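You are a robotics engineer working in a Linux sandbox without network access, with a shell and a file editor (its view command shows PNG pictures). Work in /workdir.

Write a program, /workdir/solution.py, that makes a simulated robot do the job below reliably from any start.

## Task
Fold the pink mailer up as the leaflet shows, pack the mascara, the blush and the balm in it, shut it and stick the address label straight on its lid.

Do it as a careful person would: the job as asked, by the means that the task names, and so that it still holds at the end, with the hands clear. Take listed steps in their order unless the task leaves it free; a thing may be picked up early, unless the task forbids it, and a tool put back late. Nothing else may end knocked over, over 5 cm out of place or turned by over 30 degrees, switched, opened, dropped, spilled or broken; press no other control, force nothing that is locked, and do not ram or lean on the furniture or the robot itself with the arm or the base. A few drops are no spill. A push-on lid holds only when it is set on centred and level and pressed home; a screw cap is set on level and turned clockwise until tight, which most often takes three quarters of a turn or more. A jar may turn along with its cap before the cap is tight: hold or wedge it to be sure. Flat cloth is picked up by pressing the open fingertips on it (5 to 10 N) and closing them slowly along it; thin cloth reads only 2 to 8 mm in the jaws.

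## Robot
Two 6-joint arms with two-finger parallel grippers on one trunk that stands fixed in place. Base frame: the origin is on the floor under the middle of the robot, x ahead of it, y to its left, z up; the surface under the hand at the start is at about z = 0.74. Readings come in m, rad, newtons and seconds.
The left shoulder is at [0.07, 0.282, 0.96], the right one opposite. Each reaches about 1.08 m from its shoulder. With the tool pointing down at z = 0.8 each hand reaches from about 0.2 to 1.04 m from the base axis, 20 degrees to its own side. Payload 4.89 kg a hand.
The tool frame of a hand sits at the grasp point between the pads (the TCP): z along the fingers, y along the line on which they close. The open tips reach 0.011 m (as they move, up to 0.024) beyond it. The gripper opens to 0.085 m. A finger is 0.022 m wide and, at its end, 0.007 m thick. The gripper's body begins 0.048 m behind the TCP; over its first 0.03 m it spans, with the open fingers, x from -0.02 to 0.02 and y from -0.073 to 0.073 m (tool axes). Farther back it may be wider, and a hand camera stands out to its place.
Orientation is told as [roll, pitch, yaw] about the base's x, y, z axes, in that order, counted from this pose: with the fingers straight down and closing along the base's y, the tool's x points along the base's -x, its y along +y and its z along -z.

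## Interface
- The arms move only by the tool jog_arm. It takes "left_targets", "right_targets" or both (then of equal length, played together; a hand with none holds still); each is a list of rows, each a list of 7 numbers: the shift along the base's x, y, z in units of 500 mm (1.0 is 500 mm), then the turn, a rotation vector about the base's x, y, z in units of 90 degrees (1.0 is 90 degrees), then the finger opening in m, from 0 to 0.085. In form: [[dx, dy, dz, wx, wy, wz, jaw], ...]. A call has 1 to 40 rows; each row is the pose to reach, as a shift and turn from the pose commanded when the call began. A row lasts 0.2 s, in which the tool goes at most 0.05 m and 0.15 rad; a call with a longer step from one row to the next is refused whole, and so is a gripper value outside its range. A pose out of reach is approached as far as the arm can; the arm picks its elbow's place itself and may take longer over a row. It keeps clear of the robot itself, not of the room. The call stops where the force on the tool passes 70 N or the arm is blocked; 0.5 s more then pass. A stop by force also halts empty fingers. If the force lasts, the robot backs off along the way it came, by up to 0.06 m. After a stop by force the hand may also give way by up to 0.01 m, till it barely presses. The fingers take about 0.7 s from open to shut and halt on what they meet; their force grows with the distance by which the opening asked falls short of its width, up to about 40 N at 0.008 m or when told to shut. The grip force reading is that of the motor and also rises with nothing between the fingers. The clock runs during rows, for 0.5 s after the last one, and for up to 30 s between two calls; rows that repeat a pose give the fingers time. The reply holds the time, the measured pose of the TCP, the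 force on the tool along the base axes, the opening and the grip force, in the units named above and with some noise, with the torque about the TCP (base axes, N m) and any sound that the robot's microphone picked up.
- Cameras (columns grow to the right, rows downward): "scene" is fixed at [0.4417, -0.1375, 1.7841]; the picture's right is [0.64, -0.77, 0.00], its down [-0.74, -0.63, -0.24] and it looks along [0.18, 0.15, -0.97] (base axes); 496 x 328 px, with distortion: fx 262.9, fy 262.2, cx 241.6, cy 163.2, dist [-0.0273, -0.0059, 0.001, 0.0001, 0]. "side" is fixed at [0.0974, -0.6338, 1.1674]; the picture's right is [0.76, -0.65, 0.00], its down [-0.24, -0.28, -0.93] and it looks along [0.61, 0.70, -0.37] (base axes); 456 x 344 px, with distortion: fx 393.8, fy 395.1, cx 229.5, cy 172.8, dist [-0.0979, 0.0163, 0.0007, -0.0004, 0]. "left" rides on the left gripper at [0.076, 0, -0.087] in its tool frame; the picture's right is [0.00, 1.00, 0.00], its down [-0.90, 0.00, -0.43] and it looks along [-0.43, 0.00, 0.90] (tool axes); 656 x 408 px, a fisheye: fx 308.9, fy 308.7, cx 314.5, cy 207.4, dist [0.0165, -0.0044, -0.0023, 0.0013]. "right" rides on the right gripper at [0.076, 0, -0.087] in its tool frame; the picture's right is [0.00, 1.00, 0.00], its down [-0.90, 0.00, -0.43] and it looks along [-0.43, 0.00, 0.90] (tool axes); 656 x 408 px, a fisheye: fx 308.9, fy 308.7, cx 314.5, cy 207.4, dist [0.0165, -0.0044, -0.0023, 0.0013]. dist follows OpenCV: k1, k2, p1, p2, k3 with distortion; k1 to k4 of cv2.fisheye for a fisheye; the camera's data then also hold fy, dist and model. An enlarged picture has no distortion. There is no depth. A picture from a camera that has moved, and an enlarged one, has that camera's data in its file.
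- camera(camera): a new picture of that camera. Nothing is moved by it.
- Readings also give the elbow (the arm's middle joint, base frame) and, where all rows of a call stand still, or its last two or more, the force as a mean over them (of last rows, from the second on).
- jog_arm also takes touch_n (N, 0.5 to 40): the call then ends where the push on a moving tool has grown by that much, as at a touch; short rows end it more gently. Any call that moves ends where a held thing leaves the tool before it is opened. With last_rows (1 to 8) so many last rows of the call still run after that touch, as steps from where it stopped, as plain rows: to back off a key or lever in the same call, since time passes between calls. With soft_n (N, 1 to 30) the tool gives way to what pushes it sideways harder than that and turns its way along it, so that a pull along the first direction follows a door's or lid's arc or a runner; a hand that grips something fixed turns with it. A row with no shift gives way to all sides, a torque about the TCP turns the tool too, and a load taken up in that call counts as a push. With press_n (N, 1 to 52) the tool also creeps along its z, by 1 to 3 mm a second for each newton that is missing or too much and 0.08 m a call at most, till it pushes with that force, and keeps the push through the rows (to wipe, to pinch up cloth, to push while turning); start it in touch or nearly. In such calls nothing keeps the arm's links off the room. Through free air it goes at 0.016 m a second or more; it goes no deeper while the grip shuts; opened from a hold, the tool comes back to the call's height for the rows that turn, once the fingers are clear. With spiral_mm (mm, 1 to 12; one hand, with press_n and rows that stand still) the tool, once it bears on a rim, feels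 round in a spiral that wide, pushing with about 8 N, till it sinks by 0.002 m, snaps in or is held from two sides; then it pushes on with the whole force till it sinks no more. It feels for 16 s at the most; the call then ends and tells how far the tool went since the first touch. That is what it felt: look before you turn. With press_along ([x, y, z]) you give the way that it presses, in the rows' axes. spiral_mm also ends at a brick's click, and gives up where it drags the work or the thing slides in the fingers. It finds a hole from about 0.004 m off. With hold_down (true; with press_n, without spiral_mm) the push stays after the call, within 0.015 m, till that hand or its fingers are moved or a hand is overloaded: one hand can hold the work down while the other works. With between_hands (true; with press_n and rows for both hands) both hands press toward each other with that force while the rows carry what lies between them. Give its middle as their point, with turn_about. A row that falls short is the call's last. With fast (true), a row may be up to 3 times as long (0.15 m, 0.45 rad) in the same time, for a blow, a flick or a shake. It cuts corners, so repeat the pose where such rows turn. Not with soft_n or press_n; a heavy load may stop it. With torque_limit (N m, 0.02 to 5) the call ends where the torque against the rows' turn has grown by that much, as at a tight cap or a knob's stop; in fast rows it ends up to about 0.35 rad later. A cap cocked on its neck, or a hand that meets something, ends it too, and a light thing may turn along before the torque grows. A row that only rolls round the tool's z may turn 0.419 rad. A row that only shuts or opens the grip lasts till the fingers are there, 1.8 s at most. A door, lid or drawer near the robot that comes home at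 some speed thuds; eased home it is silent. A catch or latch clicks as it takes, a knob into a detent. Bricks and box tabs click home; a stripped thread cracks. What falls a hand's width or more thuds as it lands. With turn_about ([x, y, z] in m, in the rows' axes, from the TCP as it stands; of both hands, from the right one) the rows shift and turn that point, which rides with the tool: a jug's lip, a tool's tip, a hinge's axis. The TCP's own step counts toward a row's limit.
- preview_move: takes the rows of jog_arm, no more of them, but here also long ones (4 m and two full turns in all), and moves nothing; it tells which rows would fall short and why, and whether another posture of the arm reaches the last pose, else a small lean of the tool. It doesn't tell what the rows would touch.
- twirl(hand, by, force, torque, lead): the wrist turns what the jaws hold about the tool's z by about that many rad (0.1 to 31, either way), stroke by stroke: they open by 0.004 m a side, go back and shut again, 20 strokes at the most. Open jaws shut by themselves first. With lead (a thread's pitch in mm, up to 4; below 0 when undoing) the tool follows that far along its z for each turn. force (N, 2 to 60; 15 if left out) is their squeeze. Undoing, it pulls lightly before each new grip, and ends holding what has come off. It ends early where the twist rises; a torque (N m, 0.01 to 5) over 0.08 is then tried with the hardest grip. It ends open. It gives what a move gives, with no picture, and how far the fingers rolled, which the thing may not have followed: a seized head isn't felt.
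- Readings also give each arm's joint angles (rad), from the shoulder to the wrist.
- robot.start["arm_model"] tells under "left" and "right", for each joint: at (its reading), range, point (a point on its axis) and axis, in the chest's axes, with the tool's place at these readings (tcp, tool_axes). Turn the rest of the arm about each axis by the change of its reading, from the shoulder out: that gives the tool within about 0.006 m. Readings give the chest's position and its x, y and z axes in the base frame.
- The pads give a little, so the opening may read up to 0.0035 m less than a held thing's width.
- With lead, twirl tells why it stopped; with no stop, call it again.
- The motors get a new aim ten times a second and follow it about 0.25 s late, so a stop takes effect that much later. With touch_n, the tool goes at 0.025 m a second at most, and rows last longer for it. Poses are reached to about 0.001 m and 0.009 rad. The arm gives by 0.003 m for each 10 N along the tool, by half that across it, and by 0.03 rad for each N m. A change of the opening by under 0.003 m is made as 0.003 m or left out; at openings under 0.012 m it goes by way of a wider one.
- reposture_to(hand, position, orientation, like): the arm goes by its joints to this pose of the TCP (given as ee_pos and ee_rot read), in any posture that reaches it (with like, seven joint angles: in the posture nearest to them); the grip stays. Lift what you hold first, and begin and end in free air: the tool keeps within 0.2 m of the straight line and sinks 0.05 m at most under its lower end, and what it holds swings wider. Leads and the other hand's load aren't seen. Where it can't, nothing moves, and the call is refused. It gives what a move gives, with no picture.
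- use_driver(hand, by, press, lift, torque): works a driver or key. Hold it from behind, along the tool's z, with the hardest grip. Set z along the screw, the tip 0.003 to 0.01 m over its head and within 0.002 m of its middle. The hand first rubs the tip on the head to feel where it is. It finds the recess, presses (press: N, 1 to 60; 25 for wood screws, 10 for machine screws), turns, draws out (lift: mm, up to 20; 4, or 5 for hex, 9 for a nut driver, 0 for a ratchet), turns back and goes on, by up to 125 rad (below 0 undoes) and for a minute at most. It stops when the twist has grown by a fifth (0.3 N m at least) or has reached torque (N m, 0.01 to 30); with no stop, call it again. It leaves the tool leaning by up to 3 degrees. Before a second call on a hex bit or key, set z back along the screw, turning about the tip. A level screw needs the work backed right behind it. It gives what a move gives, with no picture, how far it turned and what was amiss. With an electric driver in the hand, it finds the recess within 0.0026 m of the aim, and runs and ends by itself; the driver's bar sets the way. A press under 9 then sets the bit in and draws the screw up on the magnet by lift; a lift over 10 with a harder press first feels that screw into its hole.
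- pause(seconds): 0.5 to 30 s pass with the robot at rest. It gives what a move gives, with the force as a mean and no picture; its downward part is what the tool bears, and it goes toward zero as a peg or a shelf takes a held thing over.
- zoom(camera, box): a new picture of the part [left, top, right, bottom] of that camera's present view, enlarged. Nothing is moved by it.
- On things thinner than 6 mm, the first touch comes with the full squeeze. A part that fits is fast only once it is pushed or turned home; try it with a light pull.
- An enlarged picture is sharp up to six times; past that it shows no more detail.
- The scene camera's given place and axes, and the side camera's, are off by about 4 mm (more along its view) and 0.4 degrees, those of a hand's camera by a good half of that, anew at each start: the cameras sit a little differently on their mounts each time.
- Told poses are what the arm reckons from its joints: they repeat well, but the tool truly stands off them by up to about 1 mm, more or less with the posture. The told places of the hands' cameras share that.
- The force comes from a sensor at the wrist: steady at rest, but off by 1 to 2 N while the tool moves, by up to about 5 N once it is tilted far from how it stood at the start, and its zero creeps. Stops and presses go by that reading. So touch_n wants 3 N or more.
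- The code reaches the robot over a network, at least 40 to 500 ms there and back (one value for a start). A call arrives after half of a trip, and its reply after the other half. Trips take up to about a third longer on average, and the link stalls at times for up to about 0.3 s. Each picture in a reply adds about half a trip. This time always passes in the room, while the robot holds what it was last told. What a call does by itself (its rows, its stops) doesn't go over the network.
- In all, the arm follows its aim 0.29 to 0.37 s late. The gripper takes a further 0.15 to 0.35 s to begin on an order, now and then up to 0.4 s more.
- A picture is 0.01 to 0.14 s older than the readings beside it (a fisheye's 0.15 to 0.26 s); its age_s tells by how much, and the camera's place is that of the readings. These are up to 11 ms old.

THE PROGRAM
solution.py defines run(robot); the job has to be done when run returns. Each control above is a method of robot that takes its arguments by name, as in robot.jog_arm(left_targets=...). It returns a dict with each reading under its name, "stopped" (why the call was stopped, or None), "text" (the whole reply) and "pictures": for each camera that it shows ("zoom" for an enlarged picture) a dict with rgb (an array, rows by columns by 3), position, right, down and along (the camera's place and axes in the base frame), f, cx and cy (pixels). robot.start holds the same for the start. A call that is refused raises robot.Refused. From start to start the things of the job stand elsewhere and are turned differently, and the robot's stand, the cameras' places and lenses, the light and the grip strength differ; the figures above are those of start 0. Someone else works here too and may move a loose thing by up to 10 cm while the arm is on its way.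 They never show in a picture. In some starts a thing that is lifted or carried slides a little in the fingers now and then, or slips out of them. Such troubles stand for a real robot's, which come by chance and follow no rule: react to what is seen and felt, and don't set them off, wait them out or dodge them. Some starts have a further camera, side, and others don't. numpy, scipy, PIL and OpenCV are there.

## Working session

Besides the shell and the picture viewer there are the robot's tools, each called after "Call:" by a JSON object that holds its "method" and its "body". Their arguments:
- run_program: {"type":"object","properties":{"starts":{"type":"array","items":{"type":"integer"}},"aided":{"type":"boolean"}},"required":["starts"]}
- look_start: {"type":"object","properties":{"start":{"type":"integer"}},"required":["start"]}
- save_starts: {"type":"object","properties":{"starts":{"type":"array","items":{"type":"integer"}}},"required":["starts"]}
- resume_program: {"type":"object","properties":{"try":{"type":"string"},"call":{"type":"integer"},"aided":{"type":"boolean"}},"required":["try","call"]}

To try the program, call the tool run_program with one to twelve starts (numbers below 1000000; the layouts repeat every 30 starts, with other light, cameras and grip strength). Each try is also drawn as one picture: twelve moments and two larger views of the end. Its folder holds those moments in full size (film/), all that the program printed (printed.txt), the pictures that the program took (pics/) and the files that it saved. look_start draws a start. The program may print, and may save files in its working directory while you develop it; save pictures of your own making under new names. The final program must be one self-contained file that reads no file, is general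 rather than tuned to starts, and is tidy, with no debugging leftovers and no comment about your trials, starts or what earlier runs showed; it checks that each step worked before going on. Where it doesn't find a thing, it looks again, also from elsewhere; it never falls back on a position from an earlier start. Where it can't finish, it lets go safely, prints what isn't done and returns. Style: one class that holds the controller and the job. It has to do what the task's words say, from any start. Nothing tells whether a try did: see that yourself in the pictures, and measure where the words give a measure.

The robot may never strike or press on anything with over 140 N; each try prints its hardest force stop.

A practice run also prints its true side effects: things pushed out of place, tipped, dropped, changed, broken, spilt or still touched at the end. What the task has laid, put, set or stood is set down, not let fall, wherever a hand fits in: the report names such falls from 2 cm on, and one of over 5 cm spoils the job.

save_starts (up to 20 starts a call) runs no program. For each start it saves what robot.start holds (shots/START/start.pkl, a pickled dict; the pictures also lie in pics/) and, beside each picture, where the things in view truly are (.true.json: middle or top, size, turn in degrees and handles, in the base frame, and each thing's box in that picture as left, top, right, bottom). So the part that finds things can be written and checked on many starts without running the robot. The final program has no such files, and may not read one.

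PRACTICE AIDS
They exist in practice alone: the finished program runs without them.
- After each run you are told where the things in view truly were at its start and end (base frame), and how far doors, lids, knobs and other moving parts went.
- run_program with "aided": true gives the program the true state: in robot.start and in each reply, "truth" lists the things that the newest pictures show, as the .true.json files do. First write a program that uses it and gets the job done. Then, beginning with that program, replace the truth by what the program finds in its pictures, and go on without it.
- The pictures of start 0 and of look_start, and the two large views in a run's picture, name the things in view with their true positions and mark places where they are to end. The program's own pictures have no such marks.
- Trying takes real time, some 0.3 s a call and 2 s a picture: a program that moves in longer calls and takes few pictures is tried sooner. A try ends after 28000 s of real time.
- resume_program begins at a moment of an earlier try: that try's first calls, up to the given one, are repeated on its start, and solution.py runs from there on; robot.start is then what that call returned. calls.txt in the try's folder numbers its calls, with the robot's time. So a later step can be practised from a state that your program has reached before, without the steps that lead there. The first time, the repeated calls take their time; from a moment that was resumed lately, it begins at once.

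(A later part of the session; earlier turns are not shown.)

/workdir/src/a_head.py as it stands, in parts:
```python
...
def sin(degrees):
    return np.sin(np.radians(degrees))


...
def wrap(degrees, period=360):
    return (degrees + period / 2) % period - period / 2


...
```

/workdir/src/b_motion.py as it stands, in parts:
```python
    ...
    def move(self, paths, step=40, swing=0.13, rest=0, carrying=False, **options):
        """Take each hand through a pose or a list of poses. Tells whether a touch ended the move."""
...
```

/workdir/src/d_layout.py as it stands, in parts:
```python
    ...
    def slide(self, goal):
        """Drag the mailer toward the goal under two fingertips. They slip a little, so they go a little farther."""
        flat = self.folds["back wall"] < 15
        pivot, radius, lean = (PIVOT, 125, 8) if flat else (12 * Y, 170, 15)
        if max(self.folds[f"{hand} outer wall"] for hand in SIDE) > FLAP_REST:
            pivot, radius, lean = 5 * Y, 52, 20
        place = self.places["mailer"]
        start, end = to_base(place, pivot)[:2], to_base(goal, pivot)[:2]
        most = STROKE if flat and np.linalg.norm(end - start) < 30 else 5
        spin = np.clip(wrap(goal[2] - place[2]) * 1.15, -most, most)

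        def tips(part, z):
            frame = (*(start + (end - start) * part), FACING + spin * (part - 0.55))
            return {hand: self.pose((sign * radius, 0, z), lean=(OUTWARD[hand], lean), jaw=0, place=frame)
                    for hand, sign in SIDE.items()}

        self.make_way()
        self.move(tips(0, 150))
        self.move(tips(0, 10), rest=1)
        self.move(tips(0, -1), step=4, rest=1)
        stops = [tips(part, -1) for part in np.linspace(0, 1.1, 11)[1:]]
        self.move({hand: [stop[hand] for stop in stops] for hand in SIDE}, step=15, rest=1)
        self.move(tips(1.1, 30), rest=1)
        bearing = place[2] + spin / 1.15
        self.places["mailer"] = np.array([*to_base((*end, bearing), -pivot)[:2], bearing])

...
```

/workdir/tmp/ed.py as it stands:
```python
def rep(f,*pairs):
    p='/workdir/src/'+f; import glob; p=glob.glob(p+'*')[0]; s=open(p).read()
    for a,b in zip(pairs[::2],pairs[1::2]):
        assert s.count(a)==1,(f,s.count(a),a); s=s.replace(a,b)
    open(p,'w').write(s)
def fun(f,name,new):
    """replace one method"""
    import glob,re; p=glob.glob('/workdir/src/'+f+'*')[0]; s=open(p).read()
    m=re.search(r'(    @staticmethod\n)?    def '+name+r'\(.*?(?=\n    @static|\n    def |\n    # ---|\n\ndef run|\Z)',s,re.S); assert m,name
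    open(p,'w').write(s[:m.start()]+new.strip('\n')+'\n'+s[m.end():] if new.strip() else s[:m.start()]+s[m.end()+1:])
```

```bash
cd /workdir && python3 - <<'E'
import sys; sys.path.insert(0,'tmp')
from ed import *
rep('d','''        self.move(tips(0, -1), step=4, rest=1)
        stops = [tips(part, -1) for part in np.linspace(0, 1.1, 11)[1:]]
''','''        self.move(tips(0, low), step=4, rest=1)
        stops = [tips(part, low) for part in np.linspace(0, 1.1, 11)[1:]]
''','''        spin = np.clip(wrap(goal[2] - place[2]) * 1.15, -most, most)
''','''        spin = np.clip(wrap(goal[2] - place[2]) * 1.15, -most, most)
        low = 5.4 * sin(lean) - 1.8
''')
E
for r in 069_start19 063_start19 063_start3; do echo == $r; grep -B3 -A9 "pack.*held thing left" runs/$r/log.txt | grep -v "look share" | sed -E 's/\| M.*//; s/jog_arm //' | cut -c1-170; grep "## locate" runs/$r/log.txt | cut -c1-80; done
```

```text
== 069_start19
245 t=624 grasp:673<pack:1013 L[-280,91,7] F[0,0,0] w56.4 g0 
246 t=626 grasp:675<pack:1013 L[-280,91,6] F[0,0,-1] w31.6 g7 
## measure mascara [-0.1 -0.1 -0.1] 1.0
248 t=628 pack:1021 L[-258,59,117] F[0,0,-1] w28.4 g0 STOP stopped in row 6 (left hand): the held thing left the tool; the commanded pose is now the measured oneheard: th
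249 t=630 grip:257<back_off:292 L[-258,59,119] F[0,0,0] w42.4 g0 
250 t=633 back_off:293 L[-258,58,189] F[0,0,-1] w42.4 g0 
251 t=634 rise:277<back_off:297 L[-258,58,268] F[0,1,-1] w42.4 g0 
252 t=639 view_mailer:504<look:519 L[-115,50,290] F[0,0,0] w85.3 g0 R[115,50,290] F[-1,-1,0] w85.3 g0 
## STEP pack the mascara call 254
255 t=644 make_way:283<locate:558 L[-240,0,303] F[0,0,0] w85.3 g0 R[241,0,303] F[0,-1,-1] w85.3 g0 
256 t=649 locate:559<locate:1251 L[-242,79,105] F[0,0,0] w85.3 g0 
## spot mascara [724. 356. -20.] 0.86
## locate label [ 687.1 -250.  -109.7] err 1.1,1.0,0.3
## locate mascara [752.3 288.7 -16.8] err 0.3,0.7,0.2
## locate blush [ 836.7  268.7 -180.6] err 0.7,-0.3,0.4
## locate blush [ 850.6  410.2 -180.5] err 0.6,0.2,0.5
## locate mascara [730.4 360.1 -17.1] err 0.4,1.1,-0.1
## locate mascara [726.6 358.  -18.7] err 1.6,1.0,-0.7
## locate balm [ 533.7 -278.2  -90.1] err -0.3,1.8,-15.1
## locate label [ 687.2 -249.8 -109.8] err 1.2,1.2,0.2
== 063_start19
## locate label [ 687.1 -250.  -109.7] err 1.1,1.0,0.3
## locate mascara [752.2 288.7 -16.8] err 0.2,0.7,0.2
## locate blush [ 836.6  268.5 -180.7] err 0.6,-0.5,0.3
## locate blush [ 848.8  383.8 -180.5] err 0.8,-0.2,0.5
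## locate blush [ 850.9  410.5 -180.5] err 0.9,-0.5,0.5
## locate mascara [730.9 361.2 -17.1] err 0.9,1.2,-0.1
## locate balm [ 533.4 -278.3  -90.6] err -0.6,1.7,-15.6
== 063_start3
288 t=691 grasp:661<pack:1002 L[-363,-17,7] F[0,0,1] w56.2 g0 
289 t=693 grasp:663<pack:1002 L[-363,-17,7] F[0,0,0] w31.5 g8 
## measure mascara [ 0.6 -0.  -0.7] 0.53
291 t=695 pack:1010 L[-326,-22,118] F[0,1,0] w29.3 g0 STOP stopped in row 5 (left hand): the held thing left the tool; the commanded pose is now the measured one 
292 t=697 grip:254<back_off:287 L[-326,-22,120] F[0,0,0] w43.3 g0 
293 t=699 back_off:288 L[-326,-22,190] F[0,0,0] w43.3 g0 
294 t=700 rise:273<back_off:290 L[-326,-22,269] F[0,0,0] w43.3 g0 
295 t=704 view_mailer:493<look:508 L[-115,50,289] F[0,0,0] w84.7 g0 R[115,50,290] F[1,0,0] w85.1 g0 
## STEP pack the mascara call 297
298 t=709 make_way:279<locate:546 L[-240,-1,303] F[0,0,0] w84.7 g0 R[240,0,302] F[0,0,0] w84.7 g0 
299 t=713 locate:547<locate:1217 L[-399,-37,105] F[0,0,0] w84.7 g0 
## spot mascara [ 620.  388. -150.] 0.78
## locate label [ 808.  -312.  -108.2] err 1.0,1.0,-0.2
## locate blush [484.8 336.   -8.3] err 0.8,0.0,-0.3
## locate mascara [ 622.7  384.7 -149.8] err 1.7,-0.3,-0.8
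## locate mascara [ 621.8  384.1 -148.8] err 2.8,0.1,-0.8
## locate balm [ 515.7 -283.3  -92.5] err -0.3,-0.3,38.5
## locate label [ 808.3 -312.  -108.2] err 1.3,1.0,-0.2
```

```bash
cd /workdir && wc -l src/*.py
```

```text
  156 src/a_head.py
  142 src/b_motion.py
  310 src/c_vision.py
  138 src/d_layout.py
  231 src/e_fold.py
  234 src/f_close.py
 1211 total
```

```bash
cd /workdir && cat src/a_head.py src/b_motion.py
```

```text
"""Fold a mailer box, pack three cosmetics in it, shut it and stick the address label on its lid.

Lengths are in mm and angles in degrees. A place is (x, y, bearing) on the table, in the base frame.
Points of a thing are given in its own frame, with z counted from the table top. The mailer's frame
sits in the middle of its base, with X to its right and Y toward its lid.
"""
import re
from contextlib import suppress
from functools import partial

import cv2
import numpy as np
from scipy.optimize import least_squares
from scipy.spatial import cKDTree
from scipy.spatial.transform import Rotation

X, Y, Z = np.eye(3)
DOWN = np.diag([-1.0, 1.0, -1.0])
SIDE = {"left": -1, "right": 1}
OTHER = {"left": "right", "right": "left"}
OUTWARD = {"left": 180, "right": 0}

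TABLE_TOP = 740
FACING = -90  # bearing of a thing whose front faces the robot
HIGH = 290  # fingertips at this height clear the upright lid
WORK_Y = range(20, 111, 10)  # the mailer is worked on as far from the wall as the label feeder allows
FRONT_DEPTH = 100  # with the base this far behind the table's edge, the front wall juts out
SIDES_DEPTH = 18  # with the base here, the front corners of both side flaps jut out
LOCK_DEPTH = 85  # with the base here, the box cannot tip over the table's edge
EARS_X = 475  # nearer than this, an arm that reaches for a front ear meets the robot
PACK_X = 640  # far enough out for the hands to lean toward the robot
STROKE = 60  # how far two hands can turn the flat mailer in one go
GRIP_HEIGHT = 7
EAR_REST = 55
FLAP_REST = 18
ROLL_LEAN = 34  # leant so far, a hand that pinches a side wall reaches its top with the palm
HANDOVER = 37  # the arms that pinch the wings can follow the lid this far
GIVE = 30  # a loaded arm may stand off its aim by nearly this much
TRIES = 3
PIVOT = np.array([0, 50, 0])  # middle of the flat mailer
LID_HINGE = np.array([0, 61.5, 64.7])
LID_LENGTH = 119
LID_TOP = 66

# Length, width, height, and the spot (X, Y) in the mailer; packed in this order.
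ITEMS = {"blush": (66, 44, 17, (-4, 8)), "mascara": (95, 32, 18, (-55, 4)), "balm": (44, 44, 16, (54, -14))}
LABEL_SIZE = (91, 96)
LABEL_PINCH = 35  # how far in front of the label's middle the fingertips hold it
FEEDER_SIZE = (120, 118)
FEEDER_TOP = 75
FEEDER_BEHIND_LABEL = 34.5
BEARINGS = {"mailer": range(-180, 180, 5), "label": range(-150, -29, 5), "balm": [FACING]}


def sin(degrees):
    return np.sin(np.radians(degrees))


def cos(degrees):
    return np.cos(np.radians(degrees))


def wrap(degrees, period=360):
    return (degrees + period / 2) % period - period / 2


def turn(axis, degrees):
    return Rotation.from_rotvec(np.radians(degrees) * np.asarray(axis, float)).as_matrix()


def heading(degrees):
    return np.array([cos(degrees), sin(degrees), 0])


def forward(degrees):
    """Direction tipped from straight up toward the mailer's front."""
    return np.array([0, -sin(degrees), cos(degrees)])


def to_base(place, points):
    return np.asarray(points, float) @ turn(Z, place[2]).T + [place[0], place[1], TABLE_TOP]


def to_local(place, points):
    return (np.asarray(points, float) - [place[0], place[1], TABLE_TOP]) @ turn(Z, place[2])


def outline(corners, z=0.0):
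    """Points every few mm round a level polygon."""
    corners = np.array([(x, y, z) for x, y in corners])
    sides = zip(corners, np.roll(corners, -1, axis=0))
    return np.vstack([np.linspace(a, b, int(np.linalg.norm(b - a) / 4) + 1, endpoint=False) for a, b in sides])


def rectangle(size, z=0.0, y=0.0):
    return outline(np.array([(-1, -1), (1, -1), (1, 1), (-1, 1)]) * size / 2 + (0, y), z)


def mailer_panels():
    """Name -> (parent, point on the hinge, direction away from the hinge, outline) of the flat mailer."""
    def across(half):
        return half + [(-x, y) for x, y in half[::-1]]

    def along(half):
        return half + [(x, -y) for x, y in half[::-1]]

    ear = [(99.5, 64.5), (157, 64.5), (157, 106), (133, 120), (99.5, 122)]
    wing = [(93 + w, 127 + w * w / 55) for w in np.linspace(0, 53, 8)] + [(146, 219), (93, 237)]
    tuck_corner = [(67.5 + 20 * cos(a), 281.5 + 20 * sin(a)) for a in range(0, 91, 15)]
    front = [(2, -113), (8, -116), (11, -124), (100, -124), (100, -61.5)]
    inner = [(173, 58), (234, 56), (234, 43), (237, 41), (237, 23), (234, 21)]
    panels = {
        "base": (None, 0, Y, across([(103, -61.5), (103, 61.5)])),
        "front wall": ("base", 61.5, -Y, across(front)),
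        "back wall": ("base", 61.5, Y, across([(100, 61.5), (100, 125)])),
        "lid": ("back wall", 125, Y, across([(93, 125), (93, 244)])),
        "tuck flap": ("lid", 244, Y, across([(87.5, 244)] + tuck_corner)),
    }
    for side, sign in SIDE.items():
        for name, parent, hinge, corners in (
                ("front ear", "front wall", 99.5, [(x, -y) for x, y in ear]),
                ("back ear", "back wall", 99.5, ear),
                ("lid wing", "lid", 93, wing),
                ("outer wall", "base", 103, along([(103, 63), (166.5, 63)])),
                ("wall top", f"{side} outer wall", 166.5, along([(166.5, 61), (173, 59)])),
                ("inner wall", f"{side} wall top", 173, along(inner))):
            panels[f"{side} {name}"] = (parent, hinge, sign * X, [(sign * x, y) for x, y in corners])
    return {name: (parent, hinge * away + 1.2 * Z, away, outline(corners, 1.2))
            for name, (parent, hinge, away, corners) in panels.items()}


PANELS = mailer_panels()
FLAT = np.vstack([rim for *_, rim in PANELS.values()])[::3]
# The parts of the feeder's black top that show to the left of the label, to its right and behind it.
FEEDER_RIMS = [rectangle((6, 100), y=35) - 53 * X, rectangle((6, 100), y=35) + 53 * X, rectangle((110, 34), y=71)]


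class MailerJob:
    """Controller and job. A step that goes wrong raises RuntimeError; the caller looks and tries again."""

    def __init__(self, robot):
        self.robot = robot
        self.reply = robot.start
        self.aim = {hand: self.measured(hand) for hand in SIDE}
        self.jaw = {hand: min(85, self.width(hand)) for hand in SIDE}
        self.clicks = 0
        self.mounts = {camera: np.zeros(6) for camera in ("scene", "left", "right")}
        self.places = {}
        self.folds = dict.fromkeys(PANELS, 0.0)
        self.unchecked = []
        self.last_look = (None, [])
        self.table_edge = None
        self.work_y = WORK_Y[0]
        self.twist = 0
        self.smoothed = False

    # ------------------------------------------------------------------ moving

    def measured(self, hand):
        axes = Rotation.from_euler("xyz", self.reply[f"{hand}_ee_rot"]).as_matrix() @ DOWN
        return np.array(self.reply[f"{hand}_ee_pos"]) * 1000, axes

    def width(self, hand):
        return self.reply[f"{hand}_gripper_width"] * 1000

    def load(self, hand):
        """Force with which the hand presses down."""
        return self.reply[f"{hand}_wrist_force"][2]

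    @staticmethod
    def overhang(jaw):
        """How far the fingertips reach beyond the grasp point at this opening."""
        return np.interp(jaw or 0, [0, 15, 30, 50, 70, 85], [24, 24.3, 23.3, 21, 16.2, 11])

    def fingertip(self, hand):
        position, axes = self.measured(hand)
        return to_local(self.places["mailer"], position + axes[:, 2] * self.overhang(self.width(hand)))

    def oriented(self, tip, wrist, camera, jaw=None, place=None):
        """Pose with the fingertips at tip, and the wrist and the camera in the given directions."""
        place = self.places["mailer"] if place is None else place
        camera = camera - wrist * (camera @ wrist)
        camera = camera / np.linalg.norm(camera)
        axes = turn(Z, place[2]) @ np.column_stack([camera, np.cross(camera, wrist), -wrist])
        return to_base(place, tip) - axes[:, 2] * self.overhang(jaw), axes, jaw

    def pose(self, tip, cam=-90, lean=(0, 0), jaw=None, place=None):
        """Pose of an upright hand with its camera at bearing cam, then leant (toward bearing, by degrees)."""
        tilt = turn(heading(lean[0] + 90), lean[1])
        return self.oriented(tip, tilt @ Z, tilt @ heading(cam), jaw, place)

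    def raised(self, hand, by, jaw=None):
        position, axes = self.aim[hand]
        return position + by * Z, axes, jaw

    def rows(self, paths, step, swing):
        """Cut the hands' lists of poses into rows that keep in step with each other."""
        rows = {hand: [(*self.aim[hand], self.jaw[hand])] for hand in paths}
        for index in range(max(map(len, paths.values()))):
            legs = {}
            for hand, path in paths.items():
                position, axes, jaw = path[min(index, len(path) - 1)]
                start, start_axes, start_jaw = rows[hand][-1]
                spin = Rotation.from_matrix(axes @ start_axes.T).as_rotvec()
                legs[hand] = position - start, spin, start_jaw if jaw is None else jaw
            count = int(np.ceil(max(max(np.linalg.norm(shift) / step, np.linalg.norm(spin) / swing, 1)
                                    for shift, spin, _ in legs.values())))
            for hand, (shift, spin, jaw) in legs.items():
                start, start_axes, _ = rows[hand][-1]
                rows[hand] += [(start + shift * t, Rotation.from_rotvec(spin * t).as_matrix() @ start_axes, jaw)
                               for t in np.arange(1, count + 1) / count]
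        return {hand: poses[1:] for hand, poses in rows.items()}

    def targets(self, hand, rows):
        start, start_axes = self.aim[hand]
        return [[*((position - start) / 500).tolist(),
                 *(Rotation.from_matrix(axes @ start_axes.T).as_rotvec() / (np.pi / 2)).tolist(),
                 float(jaw) / 1000] for position, axes, jaw in rows]

    def move(self, paths, step=40, swing=0.13, rest=0, carrying=False, **options):
        """Take each hand through a pose or a list of poses. Tells whether a touch ended the move."""
        paths = {hand: path if isinstance(path, list) else [path] for hand, path in paths.items()}
        rows = {hand: poses + poses[-1:] * rest for hand, poses in self.rows(paths, step, swing).items()}
        done, total = 0, max(map(len, rows.values()))
        while done < total:
            part = {hand: poses[done:done + 40] for hand, poses in rows.items()}
            targets = {f"{hand}_targets": self.targets(hand, poses) for hand, poses in part.items()}
            self.reply = self.robot.jog_arm(**targets, **options)
            self.clicks += "".join(re.findall(r"heard:.*", self.reply["text"])).count("click")
            stopped = self.reply["stopped"]
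            misses = [self.settle(hand, poses[-1], stopped or "press_n" in options)
                      for hand, poses in part.items()]
            if not stopped:
                if max(misses) > GIVE:
                    raise RuntimeError("a pose was out of reach")
                done += 40
            elif "left the tool" in stopped and not carrying:
                # Fingers that only push a flap are taken for holding it.
                done += max(1, int(re.search(r"row (\d+)", stopped).group(1)) - 1)
            elif "touch_n" in options and "changed" in stopped:
                return True
            else:
                raise RuntimeError(stopped)
        return False

    def settle(self, hand, pose, interrupted):
        """Note where the hand is aimed after a call, and tell by how much it missed the pose."""
        position, axes, self.jaw[hand] = pose
        miss = np.linalg.norm(self.measured(hand)[0] - position)
        free = np.linalg.norm(self.reply[f"{hand}_wrist_force"]) < 2.5
        adrift = interrupted or miss > GIVE or (free and miss > 1.6)
        self.aim[hand] = self.measured(hand) if adrift else (position, axes)
        return miss

    def grip(self, hands, jaw, rest=2):
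        """Set the jaws. An arm eases off while it lets go of a load, but its commanded pose stays."""
        aim = dict(self.aim)
        self.move({hand: self.raised(hand, 0, jaw) for hand in hands}, rest=rest)
        self.aim = aim

    def hold_down(self, hand, x, y, lean, cam=-90):
        """Pin the card to the table with shut fingertips; the push stays on until let_go."""
        spots = [self.pose((x, y, z), cam, lean, jaw=0) for z in (HIGH, 8 + 5.4 * sin(lean[1]))]
        self.move({hand: spots}, rest=1)
        self.move({hand: self.raised(hand, 0)}, rest=6, press_n=25, press_along=[0, 0, -1], hold_down=True)
        if self.load(hand) < 12 or not -3 < self.fingertip(hand)[2] < 11:
            raise RuntimeError("the card is not pinned to the table")

    def let_go(self, hand):
        self.move({hand: self.raised(hand, 45)}, rest=1)
        self.aim[hand] = self.measured(hand)

    def rise(self, hands=tuple(SIDE)):
        """Lift the hands straight up, clear of everything on the table."""
        gaps = {hand: TABLE_TOP + HIGH - self.aim[hand][0][2] for hand in hands}
        paths = {hand: self.raised(hand, gap) for hand, gap in gaps.items() if gap > 30}
        if paths:
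            self.move(paths)

    def make_way(self):
        """Take both hands high up to the sides of the work place, with their cameras toward the robot."""
        place = (max(500, self.places["mailer"][0]), self.work_y, FACING)
        self.rise()
        self.move({hand: self.pose((sign * 240, 0, HIGH), place=place) for hand, sign in SIDE.items()})

    def back_off(self):
        """Draw both hands out along their fingers after a mishap, the one that holds the work last."""
        for hand in sorted(SIDE, key=self.load):
            position, axes = self.aim[hand]
            if position[2] < TABLE_TOP + HIGH - 30:
                with suppress(RuntimeError, self.robot.Refused):
                    if self.width(hand) > 1.5:
                        self.grip([hand], min(85, self.width(hand) + 14))
                    self.move({hand: (position - 70 * axes[:, 2], axes, None)}, step=15, rest=1)
                self.aim[hand] = self.measured(hand)
        for hand in SIDE:
            with suppress(RuntimeError, self.robot.Refused):
                self.rise([hand])
```

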